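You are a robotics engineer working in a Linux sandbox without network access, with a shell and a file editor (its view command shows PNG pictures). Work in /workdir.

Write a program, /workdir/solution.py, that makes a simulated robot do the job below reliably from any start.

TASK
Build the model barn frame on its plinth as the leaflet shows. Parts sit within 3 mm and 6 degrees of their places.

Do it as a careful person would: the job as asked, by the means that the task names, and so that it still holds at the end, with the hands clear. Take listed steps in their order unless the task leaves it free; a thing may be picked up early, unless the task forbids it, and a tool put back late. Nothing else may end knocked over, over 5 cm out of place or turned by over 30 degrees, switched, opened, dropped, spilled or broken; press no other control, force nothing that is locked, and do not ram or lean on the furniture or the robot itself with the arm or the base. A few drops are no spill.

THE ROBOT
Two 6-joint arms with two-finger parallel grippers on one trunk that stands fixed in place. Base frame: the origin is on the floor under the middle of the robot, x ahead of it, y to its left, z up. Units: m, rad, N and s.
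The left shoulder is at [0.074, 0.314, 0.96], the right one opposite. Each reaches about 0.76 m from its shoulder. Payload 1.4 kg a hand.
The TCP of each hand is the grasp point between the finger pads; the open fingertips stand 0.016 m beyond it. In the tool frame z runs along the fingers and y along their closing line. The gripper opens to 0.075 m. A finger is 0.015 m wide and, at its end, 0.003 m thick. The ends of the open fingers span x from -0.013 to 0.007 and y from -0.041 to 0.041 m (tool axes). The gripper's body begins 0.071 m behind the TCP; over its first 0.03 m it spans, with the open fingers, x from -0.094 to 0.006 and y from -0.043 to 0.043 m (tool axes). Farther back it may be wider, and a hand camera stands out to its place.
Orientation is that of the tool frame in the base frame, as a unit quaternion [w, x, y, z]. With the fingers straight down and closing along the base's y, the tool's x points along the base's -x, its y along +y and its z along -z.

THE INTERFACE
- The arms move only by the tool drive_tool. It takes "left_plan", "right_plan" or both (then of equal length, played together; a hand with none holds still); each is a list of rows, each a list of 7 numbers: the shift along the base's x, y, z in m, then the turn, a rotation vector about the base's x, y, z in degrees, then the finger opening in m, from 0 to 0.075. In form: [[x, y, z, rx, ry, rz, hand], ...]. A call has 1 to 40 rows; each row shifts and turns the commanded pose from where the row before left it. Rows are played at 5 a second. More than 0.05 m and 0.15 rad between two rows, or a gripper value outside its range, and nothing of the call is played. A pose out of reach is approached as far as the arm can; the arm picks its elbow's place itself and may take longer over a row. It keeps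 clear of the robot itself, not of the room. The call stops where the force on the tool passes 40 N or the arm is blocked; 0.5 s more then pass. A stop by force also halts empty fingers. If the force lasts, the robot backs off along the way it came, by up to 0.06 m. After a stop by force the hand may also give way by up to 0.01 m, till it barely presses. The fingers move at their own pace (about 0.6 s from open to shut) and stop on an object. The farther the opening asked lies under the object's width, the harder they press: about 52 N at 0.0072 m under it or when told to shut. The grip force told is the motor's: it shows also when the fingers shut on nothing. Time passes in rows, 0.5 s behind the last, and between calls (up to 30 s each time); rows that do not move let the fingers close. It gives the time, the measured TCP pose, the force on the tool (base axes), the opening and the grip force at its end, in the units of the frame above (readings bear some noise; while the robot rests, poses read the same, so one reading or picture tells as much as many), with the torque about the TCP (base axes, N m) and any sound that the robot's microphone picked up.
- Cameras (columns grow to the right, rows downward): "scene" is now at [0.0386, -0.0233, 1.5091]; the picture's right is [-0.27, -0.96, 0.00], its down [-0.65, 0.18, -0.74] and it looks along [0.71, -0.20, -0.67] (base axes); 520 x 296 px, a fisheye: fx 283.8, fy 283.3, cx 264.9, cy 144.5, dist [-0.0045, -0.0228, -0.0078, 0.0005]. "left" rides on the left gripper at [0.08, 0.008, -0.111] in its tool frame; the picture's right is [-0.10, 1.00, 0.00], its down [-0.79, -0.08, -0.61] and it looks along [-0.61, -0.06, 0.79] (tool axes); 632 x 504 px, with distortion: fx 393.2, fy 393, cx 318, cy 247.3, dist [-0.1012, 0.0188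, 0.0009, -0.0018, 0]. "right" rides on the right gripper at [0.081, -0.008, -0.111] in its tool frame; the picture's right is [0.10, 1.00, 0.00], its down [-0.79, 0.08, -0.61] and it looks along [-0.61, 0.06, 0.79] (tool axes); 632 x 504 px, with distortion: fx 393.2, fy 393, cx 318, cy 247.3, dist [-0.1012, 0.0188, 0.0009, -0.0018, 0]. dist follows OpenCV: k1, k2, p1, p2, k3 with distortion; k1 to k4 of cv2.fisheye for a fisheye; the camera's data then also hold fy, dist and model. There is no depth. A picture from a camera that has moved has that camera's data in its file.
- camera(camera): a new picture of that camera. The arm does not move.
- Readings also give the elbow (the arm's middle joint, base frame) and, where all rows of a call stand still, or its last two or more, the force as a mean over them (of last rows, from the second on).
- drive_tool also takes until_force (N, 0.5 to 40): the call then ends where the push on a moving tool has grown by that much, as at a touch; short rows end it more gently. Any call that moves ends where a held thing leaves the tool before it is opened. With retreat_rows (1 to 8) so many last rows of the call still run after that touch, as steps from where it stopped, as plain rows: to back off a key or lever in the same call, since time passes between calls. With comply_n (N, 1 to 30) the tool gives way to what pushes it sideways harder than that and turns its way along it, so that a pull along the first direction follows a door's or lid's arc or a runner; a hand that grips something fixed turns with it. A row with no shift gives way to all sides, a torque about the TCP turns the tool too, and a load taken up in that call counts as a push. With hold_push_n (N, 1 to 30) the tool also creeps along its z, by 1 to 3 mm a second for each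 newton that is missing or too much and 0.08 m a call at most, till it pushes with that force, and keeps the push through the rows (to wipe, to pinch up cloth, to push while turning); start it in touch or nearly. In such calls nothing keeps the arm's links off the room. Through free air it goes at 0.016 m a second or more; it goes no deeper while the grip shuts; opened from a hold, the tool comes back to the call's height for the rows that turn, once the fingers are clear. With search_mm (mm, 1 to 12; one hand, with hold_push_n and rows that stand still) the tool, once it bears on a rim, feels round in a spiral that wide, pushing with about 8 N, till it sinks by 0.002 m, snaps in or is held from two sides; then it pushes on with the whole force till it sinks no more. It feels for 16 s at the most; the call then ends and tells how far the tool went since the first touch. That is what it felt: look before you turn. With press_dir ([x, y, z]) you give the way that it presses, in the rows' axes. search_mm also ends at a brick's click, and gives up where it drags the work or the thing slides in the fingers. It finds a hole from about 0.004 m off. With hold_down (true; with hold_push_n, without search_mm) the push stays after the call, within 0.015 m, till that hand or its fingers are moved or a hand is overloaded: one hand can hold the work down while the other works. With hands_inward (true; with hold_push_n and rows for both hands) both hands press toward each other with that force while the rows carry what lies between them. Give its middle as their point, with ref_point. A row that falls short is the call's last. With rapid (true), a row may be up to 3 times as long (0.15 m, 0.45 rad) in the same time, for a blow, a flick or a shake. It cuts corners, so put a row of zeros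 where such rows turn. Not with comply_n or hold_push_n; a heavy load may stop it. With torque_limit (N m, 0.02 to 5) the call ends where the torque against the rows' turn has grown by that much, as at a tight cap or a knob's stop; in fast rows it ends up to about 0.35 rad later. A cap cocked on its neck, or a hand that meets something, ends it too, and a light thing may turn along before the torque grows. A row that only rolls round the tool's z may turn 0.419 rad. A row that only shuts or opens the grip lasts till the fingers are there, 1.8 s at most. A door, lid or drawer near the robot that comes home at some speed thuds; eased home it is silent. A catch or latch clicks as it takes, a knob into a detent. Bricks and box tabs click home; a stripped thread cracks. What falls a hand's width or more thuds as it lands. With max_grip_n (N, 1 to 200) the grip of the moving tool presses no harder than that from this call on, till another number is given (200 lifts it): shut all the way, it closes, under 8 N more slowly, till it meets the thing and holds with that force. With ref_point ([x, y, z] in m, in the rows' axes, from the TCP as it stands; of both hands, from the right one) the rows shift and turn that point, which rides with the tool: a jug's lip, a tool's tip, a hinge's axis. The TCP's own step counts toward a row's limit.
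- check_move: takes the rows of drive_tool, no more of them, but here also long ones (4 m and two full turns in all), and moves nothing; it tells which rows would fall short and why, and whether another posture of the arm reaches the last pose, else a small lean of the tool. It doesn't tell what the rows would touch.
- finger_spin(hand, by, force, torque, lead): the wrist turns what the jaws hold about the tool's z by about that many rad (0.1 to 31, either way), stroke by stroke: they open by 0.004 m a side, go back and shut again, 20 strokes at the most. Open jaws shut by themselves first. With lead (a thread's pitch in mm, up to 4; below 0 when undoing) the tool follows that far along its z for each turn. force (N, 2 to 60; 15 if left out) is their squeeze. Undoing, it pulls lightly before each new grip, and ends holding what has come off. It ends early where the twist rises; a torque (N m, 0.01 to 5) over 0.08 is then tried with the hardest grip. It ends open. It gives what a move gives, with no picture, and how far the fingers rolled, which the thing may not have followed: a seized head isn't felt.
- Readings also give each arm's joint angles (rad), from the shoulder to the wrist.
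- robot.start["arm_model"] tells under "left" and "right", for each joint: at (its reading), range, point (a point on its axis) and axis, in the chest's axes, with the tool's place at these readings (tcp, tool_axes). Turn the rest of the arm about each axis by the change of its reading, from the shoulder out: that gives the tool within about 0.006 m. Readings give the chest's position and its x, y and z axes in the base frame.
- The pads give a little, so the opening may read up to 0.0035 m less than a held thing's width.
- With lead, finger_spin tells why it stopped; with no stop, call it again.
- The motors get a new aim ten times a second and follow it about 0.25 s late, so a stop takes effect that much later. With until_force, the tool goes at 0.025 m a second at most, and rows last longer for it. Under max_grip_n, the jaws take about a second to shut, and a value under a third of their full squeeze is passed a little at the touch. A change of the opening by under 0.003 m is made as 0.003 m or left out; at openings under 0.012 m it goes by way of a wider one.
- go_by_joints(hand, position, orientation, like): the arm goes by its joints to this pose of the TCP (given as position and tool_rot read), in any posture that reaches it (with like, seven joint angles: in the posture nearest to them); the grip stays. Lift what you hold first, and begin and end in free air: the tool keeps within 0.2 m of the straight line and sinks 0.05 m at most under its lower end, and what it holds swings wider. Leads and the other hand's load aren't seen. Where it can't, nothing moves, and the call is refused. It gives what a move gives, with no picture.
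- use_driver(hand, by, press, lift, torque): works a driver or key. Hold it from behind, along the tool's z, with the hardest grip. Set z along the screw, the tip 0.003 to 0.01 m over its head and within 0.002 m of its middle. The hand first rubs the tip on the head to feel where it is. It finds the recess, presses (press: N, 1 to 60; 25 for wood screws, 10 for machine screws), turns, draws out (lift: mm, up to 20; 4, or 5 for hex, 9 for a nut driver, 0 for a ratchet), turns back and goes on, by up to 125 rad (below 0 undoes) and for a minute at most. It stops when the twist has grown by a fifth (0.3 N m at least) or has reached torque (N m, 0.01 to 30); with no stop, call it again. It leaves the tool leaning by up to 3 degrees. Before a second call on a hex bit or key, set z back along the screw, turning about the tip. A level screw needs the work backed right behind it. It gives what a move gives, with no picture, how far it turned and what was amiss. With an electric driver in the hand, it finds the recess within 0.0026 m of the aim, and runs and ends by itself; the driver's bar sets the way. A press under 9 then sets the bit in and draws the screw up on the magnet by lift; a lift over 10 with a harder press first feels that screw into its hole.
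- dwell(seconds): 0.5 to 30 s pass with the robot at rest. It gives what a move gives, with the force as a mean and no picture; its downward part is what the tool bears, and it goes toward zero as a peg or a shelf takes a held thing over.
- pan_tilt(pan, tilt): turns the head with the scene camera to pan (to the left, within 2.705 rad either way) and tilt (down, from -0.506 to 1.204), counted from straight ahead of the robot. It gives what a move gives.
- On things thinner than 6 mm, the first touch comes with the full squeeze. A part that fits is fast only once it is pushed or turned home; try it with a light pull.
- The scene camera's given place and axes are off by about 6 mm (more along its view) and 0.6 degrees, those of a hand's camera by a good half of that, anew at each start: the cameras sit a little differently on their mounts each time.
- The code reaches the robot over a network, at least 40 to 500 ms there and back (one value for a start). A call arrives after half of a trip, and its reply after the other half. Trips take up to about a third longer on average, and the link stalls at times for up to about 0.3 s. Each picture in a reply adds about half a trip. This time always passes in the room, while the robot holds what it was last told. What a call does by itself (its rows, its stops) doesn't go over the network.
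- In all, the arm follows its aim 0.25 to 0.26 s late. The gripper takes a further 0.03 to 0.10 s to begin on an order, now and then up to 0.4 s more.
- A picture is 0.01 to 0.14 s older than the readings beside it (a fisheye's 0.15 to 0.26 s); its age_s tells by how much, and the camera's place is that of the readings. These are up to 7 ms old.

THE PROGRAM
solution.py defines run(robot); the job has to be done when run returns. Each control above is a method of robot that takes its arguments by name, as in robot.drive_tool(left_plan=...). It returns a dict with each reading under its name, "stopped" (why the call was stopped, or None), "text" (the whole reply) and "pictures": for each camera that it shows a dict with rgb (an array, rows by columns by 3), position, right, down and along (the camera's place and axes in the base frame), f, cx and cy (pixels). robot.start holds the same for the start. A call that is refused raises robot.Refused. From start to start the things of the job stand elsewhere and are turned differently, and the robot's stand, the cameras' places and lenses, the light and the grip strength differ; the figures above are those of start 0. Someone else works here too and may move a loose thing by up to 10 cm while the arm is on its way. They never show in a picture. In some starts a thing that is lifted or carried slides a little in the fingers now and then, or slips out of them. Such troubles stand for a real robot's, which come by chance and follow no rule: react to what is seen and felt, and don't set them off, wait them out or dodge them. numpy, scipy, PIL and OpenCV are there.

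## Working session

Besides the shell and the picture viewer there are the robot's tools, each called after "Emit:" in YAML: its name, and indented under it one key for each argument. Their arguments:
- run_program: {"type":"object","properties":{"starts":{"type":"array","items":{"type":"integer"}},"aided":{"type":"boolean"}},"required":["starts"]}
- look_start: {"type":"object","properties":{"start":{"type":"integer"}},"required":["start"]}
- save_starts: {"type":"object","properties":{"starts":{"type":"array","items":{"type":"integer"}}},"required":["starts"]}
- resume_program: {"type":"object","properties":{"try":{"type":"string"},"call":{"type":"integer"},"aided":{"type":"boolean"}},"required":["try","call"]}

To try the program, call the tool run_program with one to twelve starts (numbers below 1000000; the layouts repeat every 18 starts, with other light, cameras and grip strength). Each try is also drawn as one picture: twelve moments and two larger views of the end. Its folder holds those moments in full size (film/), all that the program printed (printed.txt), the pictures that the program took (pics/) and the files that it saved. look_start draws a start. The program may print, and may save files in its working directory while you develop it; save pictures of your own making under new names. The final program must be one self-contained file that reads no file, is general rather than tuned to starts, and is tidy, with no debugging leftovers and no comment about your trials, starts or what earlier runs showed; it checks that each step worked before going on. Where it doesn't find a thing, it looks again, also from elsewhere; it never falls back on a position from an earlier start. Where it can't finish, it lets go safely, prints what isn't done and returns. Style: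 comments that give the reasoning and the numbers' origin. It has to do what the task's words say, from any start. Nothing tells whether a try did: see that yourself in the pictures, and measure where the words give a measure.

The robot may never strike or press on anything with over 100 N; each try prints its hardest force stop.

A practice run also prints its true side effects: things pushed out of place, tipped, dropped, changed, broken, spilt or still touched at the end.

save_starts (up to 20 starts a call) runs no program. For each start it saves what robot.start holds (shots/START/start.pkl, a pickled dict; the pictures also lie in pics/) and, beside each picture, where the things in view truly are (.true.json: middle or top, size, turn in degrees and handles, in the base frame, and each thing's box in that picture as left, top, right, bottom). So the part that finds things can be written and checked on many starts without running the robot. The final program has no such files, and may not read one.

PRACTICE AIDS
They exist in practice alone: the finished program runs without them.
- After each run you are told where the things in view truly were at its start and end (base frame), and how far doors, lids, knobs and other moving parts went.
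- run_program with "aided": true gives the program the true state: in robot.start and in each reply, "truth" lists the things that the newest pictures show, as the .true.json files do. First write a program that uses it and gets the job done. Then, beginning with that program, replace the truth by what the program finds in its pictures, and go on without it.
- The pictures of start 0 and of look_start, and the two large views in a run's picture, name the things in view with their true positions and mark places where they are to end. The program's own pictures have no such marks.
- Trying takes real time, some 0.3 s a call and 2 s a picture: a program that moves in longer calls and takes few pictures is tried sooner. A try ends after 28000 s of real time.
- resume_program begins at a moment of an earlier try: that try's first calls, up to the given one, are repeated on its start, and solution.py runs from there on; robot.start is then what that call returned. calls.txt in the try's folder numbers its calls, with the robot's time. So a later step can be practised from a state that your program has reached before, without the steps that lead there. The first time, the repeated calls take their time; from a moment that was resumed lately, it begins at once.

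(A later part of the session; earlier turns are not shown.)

```bash
cd /workdir; cat prog/e_arm.py prog/f_plan.py prog/z_dev.py
```

```text
# ------------------------------------------------------------------------------------------------------- arms

class Arm(Body):
    """An arm as a body: its pose is the true tool's, its states are the errors of its joint readings."""

    # Zero errors grow toward the wrist (the hand is 2 to 6 degrees off), each gear has some play, and a rest of
    # about 2 mrad changes from place to place.
    ZERO = np.array([0.5, 0.5, 0.6, 2.5, 1.3, 2.5]) * DEG
    PLAY = np.array([0.3, 0.1, 0.1, 0.1, 0.15, 0.15]) * DEG
    REST = 0.002
    SAG = np.full(6, 0.6) * DEG
    # Friction keeps a sliding joint this far behind its aim; at the shoulder it grows with the load. Small steps stick
    # and slip, but a steady ramp repeats this lag to about 2 mrad.
    LAG = np.array([6, 23, 14, 12, 12, 9]) * 1e-3

    def __init__(self, world, robot, name):
        self.robot, self.name, self.side = robot, name, 1 if name == "left" else -1
        self.errors, self.motor, self.sense, self.held = np.zeros(24), None, np.zeros(6), None
        mount = Body(world, "mount", None, np.eye(4), spread(0, 0))
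        mount.loosen(spread(15, (0.25, 1, 0)), shift(*shoulder(self.side)))
        super().__init__(world, "hand", mount, np.eye(4), np.r_[np.full(6, self.REST), self.ZERO, self.PLAY, self.SAG])
        self.fingers = [Body(world, "finger", self, np.eye(4), spread((0, 0.15, 0), 0), finger_shape(s, s == self.side))
                        for s in (1, -1)]
        self.opening, self.parked = WIDE_OPEN, False
        # The trim is learned from every move: an offset of the commanded pose, and each joint's extra lag either way.
        self.trim, self.doubt = np.zeros(18), np.eye(18) * 0.004 ** 2
        self.anchor(robot.start)
        bracket = inv(self.told_pose(robot.start)) @ camera_pose(robot.start["pictures"][name])
        self.camera = Body(world, "camera", self, bracket, spread(3.5, 0.4))
        # The errors make up for one another so far that the fingertips lie within some millimetres of their readings.
        H = (adjoint(shift(*-self.T[:3, 3])) @ self.lever())[:3]
        world.P = world.P - world.P @ H.T @ inv(H @ world.P @ H.T + np.eye(3) * (4 * MM) ** 2) @ H @ world.P

    def told_pose(self, reply):
        w, x, y, z = reply[self.name + "_tool_rot"]
        return frame(Rotation.from_quat([x, y, z, w]).as_matrix(), reply[self.name + "_position"])

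    def motors(self, reply):
        a, s = reply[self.name + "_joint angles"], -self.side
        return np.array([s * a[0], a[1], a[3], a[4], s * (a[5] - np.pi / 2), s * a[6]])

    def read(self, reply):
        motor = self.motors(reply)
        if self.motor is not None and (motor != self.motor).any():
            kept, rest = 0.85 * np.exp(-norm(motor - self.motor) / 0.5), slice(self.states.start, self.states.start + 6)
            self.errors[:6] *= kept
            self.world.P[rest] *= kept
            self.world.P[:, rest] *= kept
            self.world.P[rest, rest] += (1 - kept ** 2) * self.REST ** 2 * np.eye(6)
        self.motor, self.width = motor, reply[self.name + "_grip_width"]
        for finger, sign in zip(self.fingers, (1, -1)):
            finger.attach(self, shift(y=sign * self.width / 2), spread((0, 0.15, 0), 0))
        self.correct(0)

    def terms(self, q, sense):
        """The joints' errors per state, in a posture and with each gear's play taken up in the given sense."""
        frames = joint_frames(self.side, q)
        weight_at = carry(frames[-1], [0.01, 0, 0.06])
        load = [np.cross(weight_at - T[:3, 3], [0, 0, -1]) @ T[:3, axis] / arm
                for T, axis, arm in zip(frames, JOINT_AXES, (1, 0.4, 0.25, 0.1, 0.05, 0.01))]
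        return np.hstack([np.eye(6), np.eye(6), np.diag(sense), np.diag(load)])

    def correct(self, step):
        self.errors = self.errors + step
        self.q = self.motor + self.terms(self.motor, self.sense) @ self.errors
        self.T = tool_at(self.side, self.q)

    def axes(self, q):
        """The tool's small motion about the base frame's origin, per turn of each joint."""
        return np.array([adjoint(T)[:, 3 + axis] for T, axis in zip(joint_frames(self.side, q), JOINT_AXES)]).T

    def lever(self):
        S = self.parent.lever()
        S[:, self.states] = adjoint(self.parent.T) @ self.axes(self.q) @ self.terms(self.motor, self.sense)
        return S

    def solids(self, T, width, load=None):
        """The shapes of forearm and hand with the tool at T, and of a load given as (shape, pose in the tool's frame)."""
        pieces = [(finger.shape, shift(y=sign * width / 2)) for finger, sign in zip(self.fingers, (1, -1))]
        pieces += [(self.shape, np.eye(4)), (self.camera.shape, self.camera.T)] + ([load] if load else [])
        elbow = self.parent.T @ joint_frames(self.side, self.solve(T)[0])[2]
        return [(shape, T @ place) for shape, place in pieces] + [(SHAPES["forearm"], elbow)]

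    def load(self):
        return self.held and (self.held.shape, self.held.T)

    def tool(self, q):
        return self.parent.T @ tool_at(self.side, q)

    def solve(self, T):
        return joints_for(self.side, inv(self.parent.T) @ T, self.errors[6:12] + self.errors[18:] * [0, 1, 1, 0, 0, 0])

    def joints(self, T):
        q, margin = self.solve(T)
        if margin < 0.01:
            raise Setback("the pose is out of reach")
        return q

    def anchor(self, reply):
        """At the start and after a stop, the robot counts its rows from where the arm is."""
        self.read(reply)
        self.aim, self.way, self.trim[:6] = self.motor, np.zeros(6), 0
        self.doubt[:6, :6] += np.diag(spread(4, 0.5)) ** 2

    def send(self, aims, rest=2, **options):
        """Play one row for each of the joints' aims, and some rows of rest."""
        poses, steps = [tool_at(self.side, q) for q in [self.aim, *aims]], []
        for step in map(offset, poses, poses[1:]):
            count = int(max(norm(step[:3]) / 0.045, norm(step[3:]) / 0.145)) + 1       # a row's limits
            steps += [step / count] * count
        steps += [np.zeros(6)] * rest
        rows = [[*map(float, np.r_[step[:3], step[3:] / DEG]), float(self.opening)] for step in steps]
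        for first in range(0, len(rows), 40):
            reply = self.robot.drive_tool(**{self.name + "_plan": rows[first:first + 40]}, **options)
            if reply["stopped"] or any("reach" in key for key in reply):
                self.anchor(reply)
                raise Setback(f"the {self.name} arm stopped: {reply['stopped'] or 'out of reach'}")
        self.aim = [self.aim, *aims][-1]
        self.sense = np.tanh((self.aim - self.motors(reply)) / 0.005)
        self.read(reply)
        if self.held and self.opening == 0 and self.width < 4 * MM:
            raise Setback(f"the {self.held.kind} has left the fingers")

    def trim_terms(self, q):
        return np.hstack([inv(adjoint(shift(*-tool_at(self.side, q)[:3, 3])) @ self.axes(q)),
                          np.diag(self.way < 0), np.diag(self.way > 0)])

    def learn(self, miss, slid, noise):
        """Update the trim by what the sliding joints missed. The tool's height scatters by 2 mm from call to call."""
        H = self.trim_terms(self.q)[slid]
        self.doubt += np.diag(np.r_[spread(0.5, 0.03), np.full(12, 0.001)]) ** 2
        scatter = np.outer(H[:, Z], H[:, Z]) * 0.002 ** 2 + np.eye(len(H)) * noise ** 2
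        gain = self.doubt @ H.T @ inv(H @ self.doubt @ H.T + scatter)
        self.trim += gain @ miss[slid]
        self.doubt -= gain @ H @ self.doubt

    def move(self, path, rate, free=True):
        """Take the true arm through the postures in path, no joint faster than rate (rad a row). Only moves that end
        in free air teach the trim."""
        def aim_for(posture):
            terms = self.terms(posture, self.way)
            lag = self.LAG * self.way * [1, 0.15 + 0.85 * abs(terms[1, 19]), 1, 1, 1, 1]
            return posture - terms @ self.errors + lag + self.trim_terms(posture) @ self.trim

        aims, q = [self.aim], self.q
        for goal in path:
            # A joint that reverses has its friction taken up first, so that all joints set off together.
            way = np.where(np.abs(goal - q) > 0.004, np.sign(goal - q), self.way)
            if (way != self.way).any():
                self.way = way
                aims.append(aim_for(q))
            start, end = aims[-1], aim_for(goal)
            step = offset(tool_at(self.side, start), tool_at(self.side, end))
            count = int(max(np.abs(end - start).max() / rate, norm(step[:3]) / 0.03, np.abs(end - start).sum() / 0.14)) + 1
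            aims += list(np.linspace(start, end, count + 1)[1:])
            slid, q = np.abs(goal - q) > 0.015, goal
        self.send(aims[1:])
        if free and slid.any():
            self.learn(q - self.q, slid, 0.001 if rate < 0.012 else 0.004)

    def line(self, goal, rate=0.015, free=True):
        """Move the tool straight to goal, in pieces of 20 mm, over which the joints' arcs are straight enough."""
        start = self.pose()
        step = offset(start, goal)
        count = int(norm(step[:3]) / 0.02) + 1
        self.move([self.joints(nudged(start, step * (k + 1) / count)) for k in range(count)], rate, free)

    def run_up(self, goal):
        """The posture from which to creep to goal: every joint gets 20 mrad of steady sliding at least, and in the
        sense in which it will go on when the tool is lowered further."""
        q = self.joints(goal)
        down = self.solve(shift(z=-0.012) @ goal)[0] - q
        return q - np.where(np.abs(down) > 0.003, np.sign(down), self.side) * np.maximum(np.abs(down), 0.02)

    def creep(self, goal):
        """Reach goal to about half a millimetre, from 12 mm above."""
        start, end = self.run_up(goal), self.joints(goal)
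        if np.abs(start - self.q).max() > 0.008:
            self.move([start], 0.03)
        self.move([end], min(np.abs(end - start).max() / 5.5, 0.01))

    def grip(self, opening, force=40):
        self.opening = opening
        self.send([], rest=5, max_grip_n=force)

    def haul(self, goal):
        """Drag what the hand grips to goal. Under some 10 N the soft joints trail by centimetres, so their aims are
        pushed on until they follow. The strain is taken off again at the end, or the hand would leap when it opens."""
        start, push = self.pose(), np.zeros(6)
        step = offset(start, goal)
        count = int(norm(step[:3]) / 0.015 + norm(step[3:]) / 0.12) + 1
        for k in range(1, count + 12):
            wanted = nudged(start, step * min(k / count, 1))
            left = offset(self.pose(), goal)
            if norm(left[:2]) < 4 * MM and abs(left[5]) < 2 * DEG:
                break
            aim = self.joints(wanted) - self.q + self.motor + push
            self.send(np.linspace(self.aim, aim, 5)[1:], rest=0)
            push = np.clip(push + 0.6 * np.clip(self.joints(wanted) - self.q, -0.08, 0.08), -0.4, 0.4)
        self.send(np.linspace(self.aim, self.motor, 12)[1:])
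        self.way = np.zeros(6)


# ---------------------------------------------------------------------------------------------- grips and paths

def clearance(movers, obstacles, limit):
    """The least distance between two lists of (shape, pose), capped at limit."""
    for b, Tb in obstacles:
        centre = carry(Tb, b.middle)
        for a, Ta in movers:
            if norm(carry(Ta, a.middle) - centre) < a.radius + b.radius + limit:
                T = inv(Tb) @ Ta
                limit = a.distance(carry(inv(T), b.outline), b.distance(carry(T, a.outline), limit))
                if limit < 0:
                    return limit
    return limit


# A way to hold a part: the tool's pose in the part's frame, the width between the fingers, and a cost.
Grip = collections.namedtuple("Grip", "T width cost")
PINCH = shift(z=10 * MM)


def grip_at(point, quarter, pitch, width, by_tip=False, cost=0.0):
    """The point is where the fingers' ends pinch, or with by_tip where their lowest corner comes."""
    lean = turn(Y, -pitch * DEG) @ FINGERS_DOWN @ inv(PINCH)
    lowest = carry(lean, box((-5, 5), (0,), (16.2,)) * MM)[:, 2].min()
    # Steep pitches serve parts that lie on their side; 3.7 mm less depth keeps the fingertips off the table.
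    shy = -3.7 * MM * np.sign(pitch) * (abs(pitch) >= 45)
    return Grip(shift(*np.array(point) * MM) @ turn(Z, quarter * np.pi / 2) @ shift(shy, 0, -lowest * by_tip) @ lean,
                width * MM, cost)


def beam_grips(width, tip):
    """Best 30 mm past the middle: clear of the middle truss, and with the beam's own middle in view. The others are
    for when the arm does not reach that far, or something lies beside the beam."""
    return [grip_at((x, 0, tip + higher), 0, pitch, width, True, (cost + higher) / 2) for pitch in PITCHES
            for x, cost in ((30, 0), (-35, 1), (65, 3), (-60, 4)) for higher in (0, 3)]


# Posts are held near the top, a truss by its cheeks, which shows the camera its face, and the lantern by its eaves.
PITCHES = list(range(-40, 41, 10))
STEEP = PITCHES + [sign * pitch for sign in (1, -1) for pitch in (45, 50, 55, 60, 75, 90, 105, 120)]
GRIPS = {"post": [grip_at((0, 0, 80), 0, pitch, 14) for pitch in STEEP],
         "plate": beam_grips(14, 2.6), "purlin": beam_grips(10, 4), "ridge": beam_grips(12, 8),
         "truss": [grip_at((0, 0, 62), 1, pitch, 24, True) if abs(pitch) < 70 else grip_at((0, 0, 67), 1, pitch, 24)
                   for pitch in STEEP],
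         "lantern": [grip_at((0, 0, 33), k, pitch, 30) for k in (0, 1) for pitch in STEEP],
         "plinth": [grip_at((0, y, z), k, pitch, 30, True) for y in (-48, 48) for k, z in ((0, 17), (1, 24.5))
                    for pitch in PITCHES]}


def twins(kind):
    """The turns that leave a part looking the same."""
    return np.array([turn(Z, k * np.pi / 2) for k in (range(4) if kind == "post" else (0, 2))])


def route(arm, goal, obstacles, load, flare=0.2):
    """Postures that lead to goal. The room kept round the path flares out from its ends to 20 mm. The path is straight
    in the joints, between rungs above either end: straight up while the arm reaches, then by the shoulder alone."""
    ends = np.array([arm.tool(q)[:3, 3] for q in (arm.q, goal)])
    width = max(arm.width, arm.opening)
    # The hand may start in touch with something, and then only must not get deeper into it.
    slack = np.array([clearance(arm.solids(arm.pose(), width, load), obstacles, 2 * MM) - 1 * MM, 1 * MM])

    def free(a, b):
        length = norm(arm.tool(a)[:3, 3] - arm.tool(b)[:3, 3]) + 0.15 * np.abs(a - b)[3:].sum()
        for q in np.linspace(a, b, int(length / 0.015) + 2)[1:]:
            T = arm.tool(q)
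            need = min(0.02, (slack + flare * norm(ends - T[:3, 3], axis=1)).min())
            if clearance(arm.solids(T, width, load), obstacles, need) < need:
                return False
        return True

    def ladder(q):
        rungs = [q]
        for _ in range(6):
            higher, margin = arm.solve(shift(z=0.035) @ arm.tool(rungs[-1]))
            higher = higher if margin > 0.05 else rungs[-1] - 0.07 * np.eye(6)[1]
            if not free(rungs[-1], higher):
                break
            rungs.append(higher)
        return rungs

    up, down = ladder(arm.q), ladder(goal)
    for i, j in sorted(np.ndindex(len(up), len(down)), key=lambda pair: sum(pair) + 0.1 * abs(pair[0] - pair[1])):
        if free(up[i], down[j]):
            return up[1:i + 1] + down[j::-1]
    if flare > 0.1:
        return route(arm, goal, obstacles, load, 0.05)
    raise Setback("there is no free path")
# ---- DEV
import pickle,sys,time,traceback,os,io
np.set_printoptions(suppress=True,linewidth=220,precision=1)
SNAPS=[]; REC=[]; JOB=[]
class Recorder:
    def __init__(s,robot): s.r=robot; s.start=robot.start; s.Refused=robot.Refused; s.log=[]; s.truth=robot.start.get('truth'); s.npic=0; REC[:]=[s]
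    def __getattr__(s,name):
        def call(**kw):
            r=getattr(s.r,name)(**kw)
            e={k:v for k,v in r.items() if k!='pictures'}
            e['pictures']={c:{k:v for k,v in p.items() if k!='rgb'} for c,p in r.get('pictures',{}).items()}
            s.log.append((name,kw,e))
            if name=='camera': s.truth=r.get('truth'); s.npic+=1
            if 'leant' in r['text']: print('!LEANT',len(s.log),[l[:70] for l in r['text'].split('\n') if 'leant' in l])
            if 'sound' in r['text'] or 'hear' in r['text']: print('!SOUND',len(s.log),[l[:60] for l in r['text'].split('\n') if 'sound' in l or 'hear' in l])
            return {k:v for k,v in r.items() if k!='truth'}
        return call
def rep(res): return ' '.join('%s:%d/%.2f'%(b.kind[:4],n,s) for b,(n,s,*_) in res.items() if n>40)
LAST={}
_obs=World.observe
def observe(self,view,bodies,scenery):
    res=_obs(self,view,bodies,scenery); LAST.update(res=res,bodies=bodies,scenery=scenery); return res
World.observe=observe
def snap(view,fits):
    r=REC[0]; c=list(r.log[-1][2]['pictures'])[0]
    SNAPS.append(dict(n=len(r.log),cam=c,eye=view.camera.pose(),things=[(b.kind,b.pose(),b.parent.kind if b.parent else None,tuple(fits.get(b,(0,0)))) for b in [*LAST['bodies'],*LAST['scenery']]]))
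_look=Scene.look
def look(self,arm):
    f=sys._getframe(1); T=arm.pose(); Th=arm.held and arm.held.T
    tag='P' if f.f_code.co_name=='pressed_pose' else ' '
    while f.f_code.co_name in('watch','lower','pressed_pose'): f=f.f_back
    view=_look(self,arm); L=f.f_locals; out='%3d %s %-5s d%s'%(len(self.robot.log),arm.name[0]+tag,f.f_code.co_name[:5],offset(T,arm.pose())[:3]*1e3)
    res={b:(b.fit.count,b.fit.share) for b in LAST['bodies']}
    snap(view,res); part=L.get('part')
    if part is not None:
        if arm.held and 'place' in L:
            g=L['base'].pose()@L['place']; e=offset(g,part.pose()); out+=' err%s%s'%(e[:3]*1e3,e[3:]/DEG)
        elif 'place' in L:
            e=offset(L['place'],inv(L['base'].pose())@part.pose()); out+=' SET%s%s'%(e[:3]*1e3,e[3:]/DEG)
        elif not arm.held and 'leg' in L:
            e=offset(part.pose()@L['leg'].twin@L['leg'].grip.T,arm.pose()); out+=' err%s%s'%(e[:3]*1e3,e[3:]/DEG)
        if tag=='P': out+=' roof%s'%(self.roof.T[:3,3]*1e3)
        if Th is not None and arm.held: e=offset(Th,arm.held.T); out+=' slip%s%s'%(e[:3]*1e3,e[3:]/DEG)
        out+=' %s:%d/%.2f'%(part.kind,*res.get(part,(0,0)))
    if f.f_code.co_name=='inspect':
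        for b in self.parts:
            if b.parent.kind in('roof','ridge') and b.kind in SLIDING: out+=' %s@%.1f(%d)'%(b.kind,(inv(self.plinth.pose())@b.pose())[0,3]*1e3,b.fit.ends)
    low={b:v for b,v in res.items() if v[1]<.45}
    print(out,'low',rep(low)); return view
Scene.look=look
def traced(cls,name,say):
    f=getattr(cls,name)
    def g(self,*a,**k):
        t=time.process_time()
        try: r=f(self,*a,**k)
        except Setback as e: print('  x',name,e); raise
        s=say(self,r,*a,**k)
        if s: print(s,'(%.1fs)'%(time.process_time()-t))
        return r
    setattr(cls,name,g)
def pose_text(T): return '%s yaw %.0f up %s'%(T[:3,3]*1e3,heading(T)/DEG,np.round(T[2,:3],1))
def leg_text(leg): return '%s %s cost %.1f pitch %.0f open %.0f/%.0f to %s %s'%(leg.part.kind,leg.arm.name,leg.cost,np.arccos(-leg.grip.T[2,2])/DEG,(leg.taking-leg.grip.width)*1e3,(leg.leaving-leg.grip.width)*1e3,pose_text(leg.base.pose()@leg.place),'STOP'*(leg.base.kind=='table'))
traced(Job,'next_leg',lambda s,r:r and 'LEG '+leg_text(r))
traced(Job,'drag_plan',lambda s,r:'DRAG from '+pose_text(s.plinth.pose())+(' '+leg_text(r) if r else ' none'))
traced(Scene,'guess',lambda s,r,b,*a,**k:'guess %s %s'%(b.kind,pose_text(b.pose())))
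traced(Scene,'adopt',lambda s,r,b,*a,**k:'adopt %s %s %s'%(b.kind,r,pose_text(b.pose())))
traced(Scene,'verify',lambda s,r,b:'!verified %d %s %s'%(len(s.robot.log),b.kind,pose_text(b.pose())) if s.tries else 'verified %s %s'%(b.kind,pose_text(b.pose())))
_rec=Job.recover
def recover(self,s): print('!at',len(self.robot.log),end=' '); _rec(self,s)
Job.recover=recover
_init=Job.__init__
def init(self,robot): JOB[:]=[self]; _init(self,robot)
Job.__init__=init
_run=run
def run(robot):
    r=Recorder(robot); t=time.process_time(); out=io.StringIO()
    try:
        with contextlib.redirect_stdout(out): _run(r)
    except Exception as e:
        print('FAIL',repr(e)[:150],[(f.name,f.lineno) for f in traceback.extract_tb(e.__traceback__)])
    finally:
        job=JOB[0]; text=out.getvalue()
        lines=[l.replace('Setback: ','')[:100] for l in text.split('\n') if l[:1]=='!' or l[:4] in('Setb','Look','Not ','The ')]
        print(*(lines if len(lines)<12 else lines[:9]+['...%d'%len(lines)]+lines[-2:]),sep='\n')
        print('calls',len(r.log),'pics',r.npic,'legs',sum(job.tries.values()),'cpu %.0f'%(time.process_time()-t))
        if not os.environ.get('REPLAY'):
            open('log.txt','w').write(text); pickle.dump((r.start,r.log,SNAPS),open('log.pkl','wb'))
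        else: LAST['text']=text
```

Emit:
run_program:
  starts: [104,200,202,208,212,215,216,218]
  aided: true

```text
start 104: the program ran to its end; ended at 1041 s after 456 calls; force stops 0; side effects: none; picture: runs/023_start104/film.png
truly, at the start (base frame, m): barn plinth middle [0.471, 0.12, 0.755], turned -84.0 degrees; barn post middle [0.328, 0.415, 0.805], turned -90.0 degrees; barn post middle [0.328, 0.36, 0.805], turned -90.0 degrees; barn post middle [0.328, 0.305, 0.805], turned -90.0 degrees; barn post middle [0.376, 0.415, 0.805], turned -90.0 degrees; barn post middle [0.376, 0.36, 0.805], turned -90.0 degrees; barn post middle [0.376, 0.305, 0.805], turned -90.0 degrees; wall plate middle [0.44, -0.064, 0.762], turned 0.0 degrees; wall plate middle [0.44, -0.108, 0.762], turned 0.0 degrees; roof truss middle [0.44, 0.36, 0.782], turned -90.0 degrees; roof truss middle [0.495, 0.36, 0.782], turned -90.0 degrees; roof truss middle [0.55, 0.36, 0.782], turned -90.0 degrees; roof purlin middle [0.44, -0.15, 0.765], turned 0.0 degrees; roof purlin middle [0.44, -0.19, 0.765], turned 0.0 degrees; ridge beam middle [0.44, -0.231, 0.768], turned 0.0 degrees; roof lantern middle [0.491, -0.283, 0.772], turned -152.0 degrees
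truly, at the end (base frame, m): barn plinth middle [0.331, 0.093, 0.755], turned -92.0 degrees; barn post middle [0.281, -0.001, 0.811], turned 178.0 degrees; barn post middle [0.379, 0.092, 0.811], turned 88.0 degrees; barn post middle [0.376, -0.004, 0.811], turned -92.0 degrees; barn post middle [0.286, 0.191, 0.811], turned 88.0 degrees; barn post middle [0.283, 0.095, 0.811], turned 88.0 degrees; barn post middle [0.382, 0.188, 0.811], turned 88.0 degrees; wall plate middle [0.283, 0.094, 0.855], turned 89.0 degrees; wall plate middle [0.379, 0.091, 0.855], turned 88.0 degrees; roof truss middle [0.329, -0.003, 0.894], turned 178.0 degrees; roof truss middle [0.332, 0.093, 0.894], turned 178.0 degrees; roof truss middle [0.334, 0.19, 0.894], turned 178.0 degrees; roof purlin middle [0.294, 0.093, 0.902], turned 88.0 degrees; roof purlin middle [0.37, 0.092, 0.902], turned 89.0 degrees; ridge beam middle [0.332, 0.094, 0.931], turned 88.0 degrees; roof lantern middle [0.331, 0.094, 0.957], turned -92.0 degrees
The frame is built.
calls 456 pics 164 legs 16 cpu 97

start 200: the program ran to its end; ended at 1115 s after 500 calls; force stops 0; side effects: none; picture: runs/023_start200/film.png
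truly, at the start (base frame, m): barn plinth middle [0.612, 0.113, 0.755], turned -84.0 degrees; barn post middle [0.445, 0.422, 0.805], turned -91.0 degrees; barn post middle [0.444, 0.367, 0.805], turned -91.0 degrees; barn post middle [0.443, 0.312, 0.805], turned -91.0 degrees; barn post middle [0.493, 0.421, 0.805], turned -91.0 degrees; barn post middle [0.492, 0.366, 0.805], turned -91.0 degrees; barn post middle [0.491, 0.311, 0.805], turned -91.0 degrees; wall plate middle [0.53, -0.066, 0.762], turned -3.0 degrees; wall plate middle [0.527, -0.11, 0.762], turned -3.0 degrees; roof truss middle [0.556, 0.365, 0.782], turned -91.0 degrees; roof truss middle [0.611, 0.363, 0.782], turned -91.0 degrees; roof truss middle [0.666, 0.362, 0.782], turned -91.0 degrees; roof purlin middle [0.496, -0.137, 0.765], turned -3.0 degrees; roof purlin middle [0.522, -0.191, 0.765], turned -3.0 degrees; ridge beam middle [0.52, -0.232, 0.768], turned -3.0 degrees; roof lantern middle [0.552, -0.341, 0.754], turned -5.0 degrees
truly, at the end (base frame, m): barn plinth middle [0.444, 0.113, 0.755], turned -91.0 degrees; barn post middle [0.494, 0.209, 0.811], turned 89.0 degrees; barn post middle [0.492, 0.112, 0.811], turned -91.0 degrees; barn post middle [0.49, 0.016, 0.811], turned -91.0 degrees; barn post middle [0.397, 0.21, 0.811], turned -91.0 degrees; barn post middle [0.396, 0.114, 0.811], turned -91.0 degrees; barn post middle [0.394, 0.018, 0.811], turned -91.0 degrees; wall plate middle [0.493, 0.113, 0.855], turned -91.0 degrees; wall plate middle [0.396, 0.114, 0.855], turned 89.0 degrees; roof truss middle [0.443, 0.017, 0.894], turned 179.0 degrees; roof truss middle [0.444, 0.114, 0.894], turned 179.0 degrees; roof truss middle [0.446, 0.21, 0.894], turned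 180.0 degrees; roof purlin middle [0.482, 0.114, 0.902], turned -91.0 degrees; roof purlin middle [0.406, 0.114, 0.902], turned 89.0 degrees; ridge beam middle [0.444, 0.113, 0.931], turned 89.0 degrees; roof lantern middle [0.444, 0.114, 0.957], turned 90.0 degrees
The frame is built.
calls 500 pics 181 legs 17 cpu 109

start 202: the program ran to its end; ended at 1235 s after 463 calls; force stops 0; side effects: none; picture: runs/023_start202/film.png
truly, at the start (base frame, m): barn plinth middle [0.481, 0.158, 0.755], turned -86.0 degrees; barn post middle [0.335, 0.468, 0.805], turned -90.0 degrees; barn post middle [0.335, 0.413, 0.805], turned -90.0 degrees; barn post middle [0.336, 0.358, 0.805], turned -90.0 degrees; barn post middle [0.383, 0.469, 0.805], turned -90.0 degrees; barn post middle [0.383, 0.414, 0.805], turned -90.0 degrees; barn post middle [0.384, 0.359, 0.805], turned -90.0 degrees; wall plate middle [0.446, -0.015, 0.762], turned 5.0 degrees; wall plate middle [0.45, -0.059, 0.762], turned 5.0 degrees; roof truss middle [0.447, 0.414, 0.782], turned -90.0 degrees; roof truss middle [0.502, 0.414, 0.782], turned -90.0 degrees; roof truss middle [0.557, 0.414, 0.782], turned -90.0 degrees; roof purlin middle [0.453, -0.101, 0.765], turned 5.0 degrees; roof purlin middle [0.457, -0.141, 0.765], turned 5.0 degrees; ridge beam middle [0.46, -0.181, 0.768], turned 5.0 degrees; roof lantern middle [0.432, -0.223, 0.772], turned -100.0 degrees
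truly, at the end (base frame, m): barn plinth middle [0.334, 0.149, 0.755], turned -93.0 degrees; barn post middle [0.387, 0.242, 0.811], turned 87.0 degrees; barn post middle [0.382, 0.146, 0.811], turned 87.0 degrees; barn post middle [0.377, 0.05, 0.811], turned 87.0 degrees; barn post middle [0.291, 0.247, 0.811], turned 87.0 degrees; barn post middle [0.286, 0.151, 0.811], turned 87.0 degrees; barn post middle [0.281, 0.055, 0.811], turned 177.0 degrees; wall plate middle [0.382, 0.146, 0.855], turned -93.0 degrees; wall plate middle [0.286, 0.151, 0.855], turned 87.0 degrees; roof truss middle [0.329, 0.053, 0.894], turned 177.0 degrees; roof truss middle [0.334, 0.149, 0.894], turned 177.0 degrees; roof truss middle [0.339, 0.245, 0.894], turned 177.0 degrees; roof purlin middle [0.296, 0.151, 0.902], turned 87.0 degrees; roof purlin middle [0.372, 0.147, 0.902], turned 87.0 degrees; ridge beam middle [0.334, 0.149, 0.931], turned 87.0 degrees; roof lantern middle [0.334, 0.149, 0.957], turned -93.0 degrees
!verified 232 purlin [454.3 -62.8 749.3] yaw -177 up [0.  0.1 1. ] (1.0s)
!verified 294 purlin [453.  -98.5 757. ] yaw -175 up [-0. -0.  1.] (5.2s)
The frame is built.
calls 463 pics 167 legs 16 cpu 107

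start 208: the program ran to its end; ended at 998 s after 445 calls; force stops 0; side effects: none; picture: runs/023_start208/film.png
truly, at the start (base frame, m): barn plinth middle [0.592, 0.012, 0.755], turned -105.0 degrees; barn post middle [0.428, 0.315, 0.805], turned -90.0 degrees; barn post middle [0.428, 0.26, 0.805], turned -90.0 degrees; barn post middle [0.428, 0.205, 0.805], turned -90.0 degrees; barn post middle [0.476, 0.315, 0.805], turned -90.0 degrees; barn post middle [0.476, 0.26, 0.805], turned -90.0 degrees; barn post middle [0.476, 0.205, 0.805], turned -90.0 degrees; wall plate middle [0.54, -0.164, 0.762], turned 0.0 degrees; wall plate middle [0.54, -0.208, 0.762], turned 0.0 degrees; roof truss middle [0.54, 0.26, 0.782], turned -90.0 degrees; roof truss middle [0.595, 0.26, 0.782], turned -90.0 degrees; roof truss middle [0.65, 0.26, 0.782], turned -90.0 degrees; roof purlin middle [0.54, -0.25, 0.765], turned 0.0 degrees; roof purlin middle [0.54, -0.29, 0.765], turned 0.0 degrees; ridge beam middle [0.589, -0.352, 0.759], turned 180.0 degrees; roof lantern middle [0.565, -0.398, 0.772], turned -127.0 degrees
truly, at the end (base frame, m): barn plinth middle [0.442, -0.009, 0.755], turned -90.0 degrees; barn post middle [0.489, -0.104, 0.811], turned -90.0 degrees; barn post middle [0.49, -0.008, 0.811], turned -90.0 degrees; barn post middle [0.393, -0.104, 0.811], turned -180.0 degrees; barn post middle [0.49, 0.088, 0.811], turned -90.0 degrees; barn post middle [0.394, -0.008, 0.811], turned -90.0 degrees; barn post middle [0.394, 0.088, 0.811], turned -90.0 degrees; wall plate middle [0.394, -0.009, 0.855], turned 90.0 degrees; wall plate middle [0.49, -0.009, 0.855], turned 90.0 degrees; roof truss middle [0.441, -0.105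, 0.894], turned 180.0 degrees; roof truss middle [0.442, -0.008, 0.894], turned 180.0 degrees; roof truss middle [0.442, 0.088, 0.894], turned -180.0 degrees; roof purlin middle [0.403, -0.009, 0.902], turned 90.0 degrees; roof purlin middle [0.48, -0.009, 0.902], turned 90.0 degrees; ridge beam middle [0.577, -0.253, 0.762], turned -127.0 degrees; roof lantern middle [0.565, -0.398, 0.772], turned -127.0 degrees
!at 435 the right arm stopped: stopped in row 12 (right hand): the held thing left the tool; the com
!verified 443 ridge [ 587.1 -261.5  761.9] yaw -127 up [-0.1  1.  -0.1] (3.2s)
!at 443 no hand can bring a ridge to its place
!at 444 no hand can bring a ridge to its place
!at 444 no hand can bring a ridge to its place
!at 444 no hand can bring a ridge to its place
!at 444 no hand can bring a ridge to its place
!at 444 no hand can bring a ridge to its place
!at 444 no hand can bring a ridge to its place
...22
!at 444 no hand can bring a ridge to its place
Not finished: too much has gone wrong. Not in place: 1 x ridge, 1 x lantern
calls 445 pics 162 legs 15 cpu 112

start 212: the program ran to its end; ended at 1091 s after 493 calls; force stops 0; side effects: none; picture: runs/023_start212/film.png
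truly, at the start (base frame, m): barn plinth middle [0.471, 0.12, 0.755], turned -84.0 degrees; barn post middle [0.328, 0.415, 0.805], turned -90.0 degrees; barn post middle [0.328, 0.36, 0.805], turned -90.0 degrees; barn post middle [0.328, 0.305, 0.805], turned -90.0 degrees; barn post middle [0.376, 0.415, 0.805], turned -90.0 degrees; barn post middle [0.376, 0.36, 0.805], turned -90.0 degrees; barn post middle [0.376, 0.305, 0.805], turned -90.0 degrees; wall plate middle [0.44, -0.064, 0.762], turned 0.0 degrees; wall plate middle [0.44, -0.108, 0.762], turned 0.0 degrees; roof truss middle [0.44, 0.36, 0.782], turned -90.0 degrees; roof truss middle [0.495, 0.36, 0.782], turned -90.0 degrees; roof truss middle [0.55, 0.36, 0.782], turned -90.0 degrees; roof purlin middle [0.44, -0.15, 0.765], turned 0.0 degrees; roof purlin middle [0.44, -0.19, 0.765], turned 0.0 degrees; ridge beam middle [0.44, -0.231, 0.768], turned 0.0 degrees; roof lantern middle [0.491, -0.283, 0.772], turned -152.0 degrees
truly, at the end (base frame, m): barn plinth middle [0.328, 0.095, 0.755], turned -91.0 degrees; barn post middle [0.278, 0.0, 0.811], turned 179.0 degrees; barn post middle [0.376, 0.094, 0.811], turned 89.0 degrees; barn post middle [0.374, -0.002, 0.811], turned -91.0 degrees; barn post middle [0.282, 0.192, 0.811], turned 89.0 degrees; barn post middle [0.28, 0.096, 0.811], turned 89.0 degrees; barn post middle [0.379, 0.19, 0.811], turned 88.0 degrees; wall plate middle [0.28, 0.096, 0.855], turned 89.0 degrees; wall plate middle [0.377, 0.094, 0.855], turned 89.0 degrees; roof truss middle [0.326, -0.001, 0.894], turned 179.0 degrees; roof truss middle [0.329, 0.095, 0.894], turned 179.0 degrees; roof truss middle [0.331, 0.191, 0.894], turned 179.0 degrees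; roof purlin middle [0.291, 0.097, 0.902], turned 89.0 degrees; roof purlin middle [0.367, 0.094, 0.902], turned 89.0 degrees; ridge beam middle [0.329, 0.095, 0.931], turned 89.0 degrees; roof lantern middle [0.329, 0.095, 0.957], turned -91.0 degrees
!at 381 the right arm stopped: stopped in row 8 (right hand): the held thing left the tool; the comm
!verified 389 purlin [ 443.7 -149.8  756.5] yaw 0 up [0. 0. 1.] (3.1s)
The frame is built.
calls 493 pics 176 legs 17 cpu 103

start 215: the program ran to its end; ended at 1029 s after 452 calls; force stops 0; side effects: none; picture: runs/023_start215/film.png
truly, at the start (base frame, m): barn plinth middle [0.453, 0.129, 0.755], turned 27.0 degrees; barn post middle [0.33, 0.421, 0.805], turned -88.0 degrees; barn post middle [0.332, 0.366, 0.805], turned -88.0 degrees; barn post middle [0.334, 0.311, 0.805], turned -88.0 degrees; barn post middle [0.378, 0.423, 0.805], turned -88.0 degrees; barn post middle [0.38, 0.368, 0.805], turned -88.0 degrees; barn post middle [0.382, 0.313, 0.805], turned -88.0 degrees; wall plate middle [0.464, -0.062, 0.762], turned -6.0 degrees; wall plate middle [0.459, -0.106, 0.762], turned -6.0 degrees; roof truss middle [0.444, 0.37, 0.782], turned -88.0 degrees; roof truss middle [0.499, 0.372, 0.782], turned -88.0 degrees; roof truss middle [0.554, 0.374, 0.782], turned -88.0 degrees; roof purlin middle [0.454, -0.148, 0.765], turned -6.0 degrees; roof purlin middle [0.45, -0.188, 0.765], turned -6.0 degrees; ridge beam middle [0.502, -0.241, 0.764], turned 170.0 degrees; roof lantern middle [0.383, -0.283, 0.772], turned -101.0 degrees
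truly, at the end (base frame, m): barn plinth middle [0.34, 0.114, 0.755], turned 83.0 degrees; barn post middle [0.4, 0.203, 0.811], turned 82.0 degrees; barn post middle [0.388, 0.108, 0.811], turned 83.0 degrees; barn post middle [0.375, 0.012, 0.811], turned 173.0 degrees; barn post middle [0.305, 0.215, 0.811], turned 82.0 degrees; barn post middle [0.293, 0.12, 0.811], turned 82.0 degrees; barn post middle [0.28, 0.025, 0.811], turned -7.0 degrees; wall plate middle [0.292, 0.12, 0.855], turned 82.0 degrees; wall plate middle [0.388, 0.107, 0.855], turned 83.0 degrees; roof truss middle [0.328, 0.019, 0.894], turned 173.0 degrees; roof truss middle [0.34, 0.114, 0.894], turned 172.0 degrees; roof truss middle [0.353, 0.209, 0.894], turned 173.0 degrees; roof purlin middle [0.303, 0.119, 0.902], turned 83.0 degrees; roof purlin middle [0.378, 0.109, 0.902], turned 82.0 degrees; ridge beam middle [0.34, 0.113, 0.931], turned -98.0 degrees; roof lantern middle [0.341, 0.113, 0.957], turned -98.0 degrees
!at 415 the lantern is not where it was
!verified 426 lantern [ 448.3 -268.4  748.5] yaw 79 up [ 0. -0.  1.] (4.5s)
The frame is built.
calls 452 pics 167 legs 17 cpu 104

start 216: the program ran to its end; ended at 1164 s after 491 calls; force stops 0; side effects: none; picture: runs/023_start216/film.png
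truly, at the start (base frame, m): barn plinth middle [0.561, 0.108, 0.755], turned -97.0 degrees; barn post middle [0.432, 0.42, 0.805], turned -90.0 degrees; barn post middle [0.432, 0.365, 0.805], turned -90.0 degrees; barn post middle [0.432, 0.31, 0.805], turned -90.0 degrees; barn post middle [0.48, 0.42, 0.805], turned -90.0 degrees; barn post middle [0.48, 0.365, 0.805], turned -90.0 degrees; barn post middle [0.48, 0.31, 0.805], turned -90.0 degrees; wall plate middle [0.547, -0.069, 0.762], turned -4.0 degrees; wall plate middle [0.544, -0.112, 0.762], turned -4.0 degrees; roof truss middle [0.544, 0.365, 0.782], turned -90.0 degrees; roof truss middle [0.599, 0.365, 0.782], turned -90.0 degrees; roof truss middle [0.654, 0.364, 0.782], turned -90.0 degrees; roof purlin middle [0.542, -0.154, 0.765], turned -4.0 degrees; ridge beam middle [0.537, -0.235, 0.768], turned -4.0 degrees; roof lantern middle [0.405, -0.279, 0.772], turned 14.0 degrees; beam board middle [0.54, -0.179, 0.748], turned -94.0 degrees
truly, at the end (base frame, m): barn plinth middle [0.429, 0.11, 0.755], turned -89.0 degrees; barn post middle [0.383, 0.013, 0.811], turned -89.0 degrees; barn post middle [0.477, 0.11, 0.811], turned 91.0 degrees; barn post middle [0.479, 0.014, 0.811], turned -89.0 degrees; barn post middle [0.38, 0.205, 0.811], turned -89.0 degrees; barn post middle [0.381, 0.109, 0.811], turned -89.0 degrees; barn post middle [0.476, 0.206, 0.811], turned 91.0 degrees; wall plate middle [0.381, 0.109, 0.855], turned 91.0 degrees; wall plate middle [0.478, 0.11, 0.855], turned 91.0 degrees; roof truss middle [0.431, 0.013, 0.894], turned -179.0 degrees; roof truss middle [0.429, 0.11, 0.894], turned -180.0 degrees; roof truss middle [0.428, 0.206, 0.894], turned -179.0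 degrees; roof purlin middle [0.392, 0.11, 0.902], turned 91.0 degrees; roof purlin middle [0.468, 0.11, 0.902], turned 91.0 degrees; ridge beam middle [0.43, 0.109, 0.931], turned 91.0 degrees; roof lantern middle [0.43, 0.109, 0.957], turned 91.0 degrees
The frame is built.
calls 491 pics 174 legs 16 cpu 104

start 218: the program ran to its end; ended at 184 s after 35 calls; force stops 0; side effects: none; picture: runs/023_start218/film.png
truly, at the start (base frame, m): barn plinth middle [0.612, 0.113, 0.755], turned -84.0 degrees; barn post middle [0.445, 0.422, 0.805], turned -91.0 degrees; barn post middle [0.444, 0.367, 0.805], turned -91.0 degrees; barn post middle [0.443, 0.312, 0.805], turned -91.0 degrees; barn post middle [0.493, 0.421, 0.805], turned -91.0 degrees; barn post middle [0.492, 0.366, 0.805], turned -91.0 degrees; barn post middle [0.491, 0.311, 0.805], turned -91.0 degrees; wall plate middle [0.53, -0.066, 0.762], turned -3.0 degrees; wall plate middle [0.527, -0.11, 0.762], turned -3.0 degrees; roof truss middle [0.556, 0.365, 0.782], turned -91.0 degrees; roof truss middle [0.611, 0.363, 0.782], turned -91.0 degrees; roof truss middle [0.666, 0.362, 0.782], turned -91.0 degrees; roof purlin middle [0.496, -0.137, 0.765], turned -3.0 degrees; roof purlin middle [0.522, -0.191, 0.765], turned -3.0 degrees; ridge beam middle [0.52, -0.232, 0.768], turned -3.0 degrees; roof lantern middle [0.552, -0.341, 0.754], turned -5.0 degrees
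truly, at the end (base frame, m): barn plinth middle [0.612, 0.113, 0.755], turned -84.0 degrees; barn post middle [0.445, 0.422, 0.805], turned -91.0 degrees; barn post middle [0.444, 0.367, 0.805], turned -91.0 degrees; barn post middle [0.443, 0.312, 0.805], turned -91.0 degrees; barn post middle [0.493, 0.421, 0.805], turned -91.0 degrees; barn post middle [0.492, 0.366, 0.805], turned -91.0 degrees; barn post middle [0.491, 0.311, 0.805], turned -91.0 degrees; wall plate middle [0.53, -0.066, 0.762], turned -3.0 degrees; wall plate middle [0.527, -0.11, 0.762], turned -3.0 degrees; roof truss middle [0.556, 0.365, 0.782], turned -91.0 degrees; roof truss middle [0.611, 0.363, 0.782], turned -91.0 degrees; roof truss middle [0.666, 0.362, 0.782], turned -91.0 degrees; roof purlin middle [0.496, -0.137, 0.765], turned -3.0 degrees; roof purlin middle [0.522, -0.191, 0.765], turned -3.0 degrees; ridge beam middle [0.52, -0.232, 0.768], turned -3.0 degrees; roof lantern middle [0.552, -0.341, 0.754], turned -5.0 degrees
!at 4 no hand can look there
!at 6 no hand can look there
!at 33 no hand can look there
Not finished: the parts cannot all be found. Not in place: 6 x post, 2 x plate, 3 x truss, 2 x purli
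calls 35 pics 14 legs 0 cpu 72
```

```bash
cd /workdir; grep -v '^ *[0-9]' runs/023_start218/log.txt | head -70; ls runs/023_start218/pics | head -30
```

```text
adopt leaflet True [759.7 165.9 740. ] yaw 4 up [-0. -0.  1.] (1.0s)
adopt leaflet True [759.7 167.1 740. ] yaw 4 up [-0. -0.  1.] (0.0s)
guess tray [ 539.7 -175.9  740. ] yaw 88 up [-0. -0.  1.] (0.6s)
guess plinth [634.1 113.8 740. ] yaw 96 up [-0.  0.  1.] (0.6s)
guess rack [572.1 372.1 740. ] yaw -1 up [ 0. -0.  1.] (0.5s)
guess purlin [ 539.6 -194.8  748. ] yaw -3 up [ 0. -0.  1.] (0.5s)
guess purlin [ 520.9 -139.4  748. ] yaw 177 up [-0.  0.  1.] (0.5s)
guess ridge [ 532.1 -232.9  757. ] yaw 176 up [-0.  0.  1.] (0.6s)
guess plate [ 538.9 -108.6  757. ] yaw -4 up [ 0. -0.  1.] (0.5s)
guess plate [556.7 -66.9 748.1] yaw 177 up [-0.  0.  1.] (0.6s)
!at 4 Setback: no hand can look there
adopt leaflet True [758.2 165.7 740. ] yaw 5 up [0. 0. 1.] (2.2s)
adopt leaflet True [758.  165.3 740. ] yaw 5 up [0. 0. 1.] (0.1s)
guess tray [ 543.8 -180.8  740. ] yaw -0 up [-0.  0.  1.] (0.5s)
guess plinth [631.3 115.6 740. ] yaw 95 up [ 0. -0.  1.] (0.5s)
guess rack [574. 372. 740.] yaw -2 up [-0.  0.  1.] (0.5s)
guess purlin [ 534.8 -191.6  757. ] yaw -3 up [-0.  0.  1.] (0.5s)
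guess purlin [ 505.6 -136.1  757. ] yaw 177 up [ 0. -0.  1.] (0.5s)
guess ridge [ 532.6 -233.1  757. ] yaw 177 up [ 0. -0.  1.] (0.5s)
guess plate [ 540.7 -109.2  757. ] yaw -3 up [-0.  0.  1.] (0.6s)
guess plate [542.2 -65.  757. ] yaw 178 up [ 0. -0.  1.] (0.6s)
!at 6 Setback: no hand can look there
adopt leaflet True [760.  164.8 740. ] yaw 4 up [-0. -0.  1.] (4.8s)
adopt leaflet True [759.9 166.1 740. ] yaw 4 up [-0. -0.  1.] (0.3s)
guess tray [ 539.  -179.2  740. ] yaw -6 up [ 0. -0.  1.] (0.6s)
guess plinth [634.5 116.5 740. ] yaw 93 up [-0.  0.  1.] (0.5s)
guess rack [576.1 372.  740. ] yaw 178 up [-0.  0.  1.] (0.5s)
guess purlin [ 536.7 -192.8  757. ] yaw -3 up [ 0. -0.  1.] (0.5s)
guess purlin [ 516.9 -138.2  757. ] yaw -3 up [ 0. -0.  1.] (0.6s)
guess ridge [ 532.7 -234.1  757. ] yaw 177 up [-0.  0.  1.] (0.5s)
guess plate [ 541.5 -110.3  757. ] yaw 176 up [-0.  0.  1.] (0.6s)
guess plate [548.1 -66.6 757. ] yaw 177 up [-0.  0.  1.] (0.5s)
guess post [710.8 323.9 787.1] yaw -119 up [ 0.5  0.8 -0.3] (1.0s)
adopt post False [710.8 323.9 787.1] yaw -119 up [ 0.5  0.8 -0.3] (1.9s)
guess post [702.6 330.1 786.8] yaw -95 up [ 0.  1. -0.] (1.4s)
adopt post False [702.6 330.1 786.8] yaw -95 up [ 0.  1. -0.] (1.8s)
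guess post [610.8 340.3 752.6] yaw -131 up [ 0.5 -0.4  0.8] (1.8s)
adopt post False [610.8 340.3 752.6] yaw -131 up [ 0.5 -0.4  0.8] (1.9s)
guess post [710.1 347.5 754.8] yaw -89 up [-0.  1. -0.] (2.2s)
adopt post False [710.1 347.5 754.8] yaw -89 up [-0.  1. -0.] (1.9s)
guess post [673.8 328.  755.2] yaw 179 up [-0.  1. -0.] (2.6s)
adopt post False [673.8 328.  755.2] yaw 179 up [-0.  1. -0.] (1.8s)
  x verify no hand can look there
!at 33 Setback: no hand can look there
Not finished: the parts cannot all be found. Not in place: 6 x post, 2 x plate, 3 x truss, 2 x purlin, 1 x ridge, 1 x lantern
000_left.json
000_left.png
000_right.json
000_right.png
000_scene.json
000_scene.png
005_scene.json
005_scene.png
008_scene.json
008_scene.png
011_scene.json
011_scene.png
014_left.json
014_left.png
019_right.json
019_right.png
024_left.json
024_left.png
027_left.json
027_left.png
030_left.json
030_left.png
034_scene.json
034_scene.png
037_left.json
037_left.png
040_left.json
040_left.png
043_left.json
043_left.png
```

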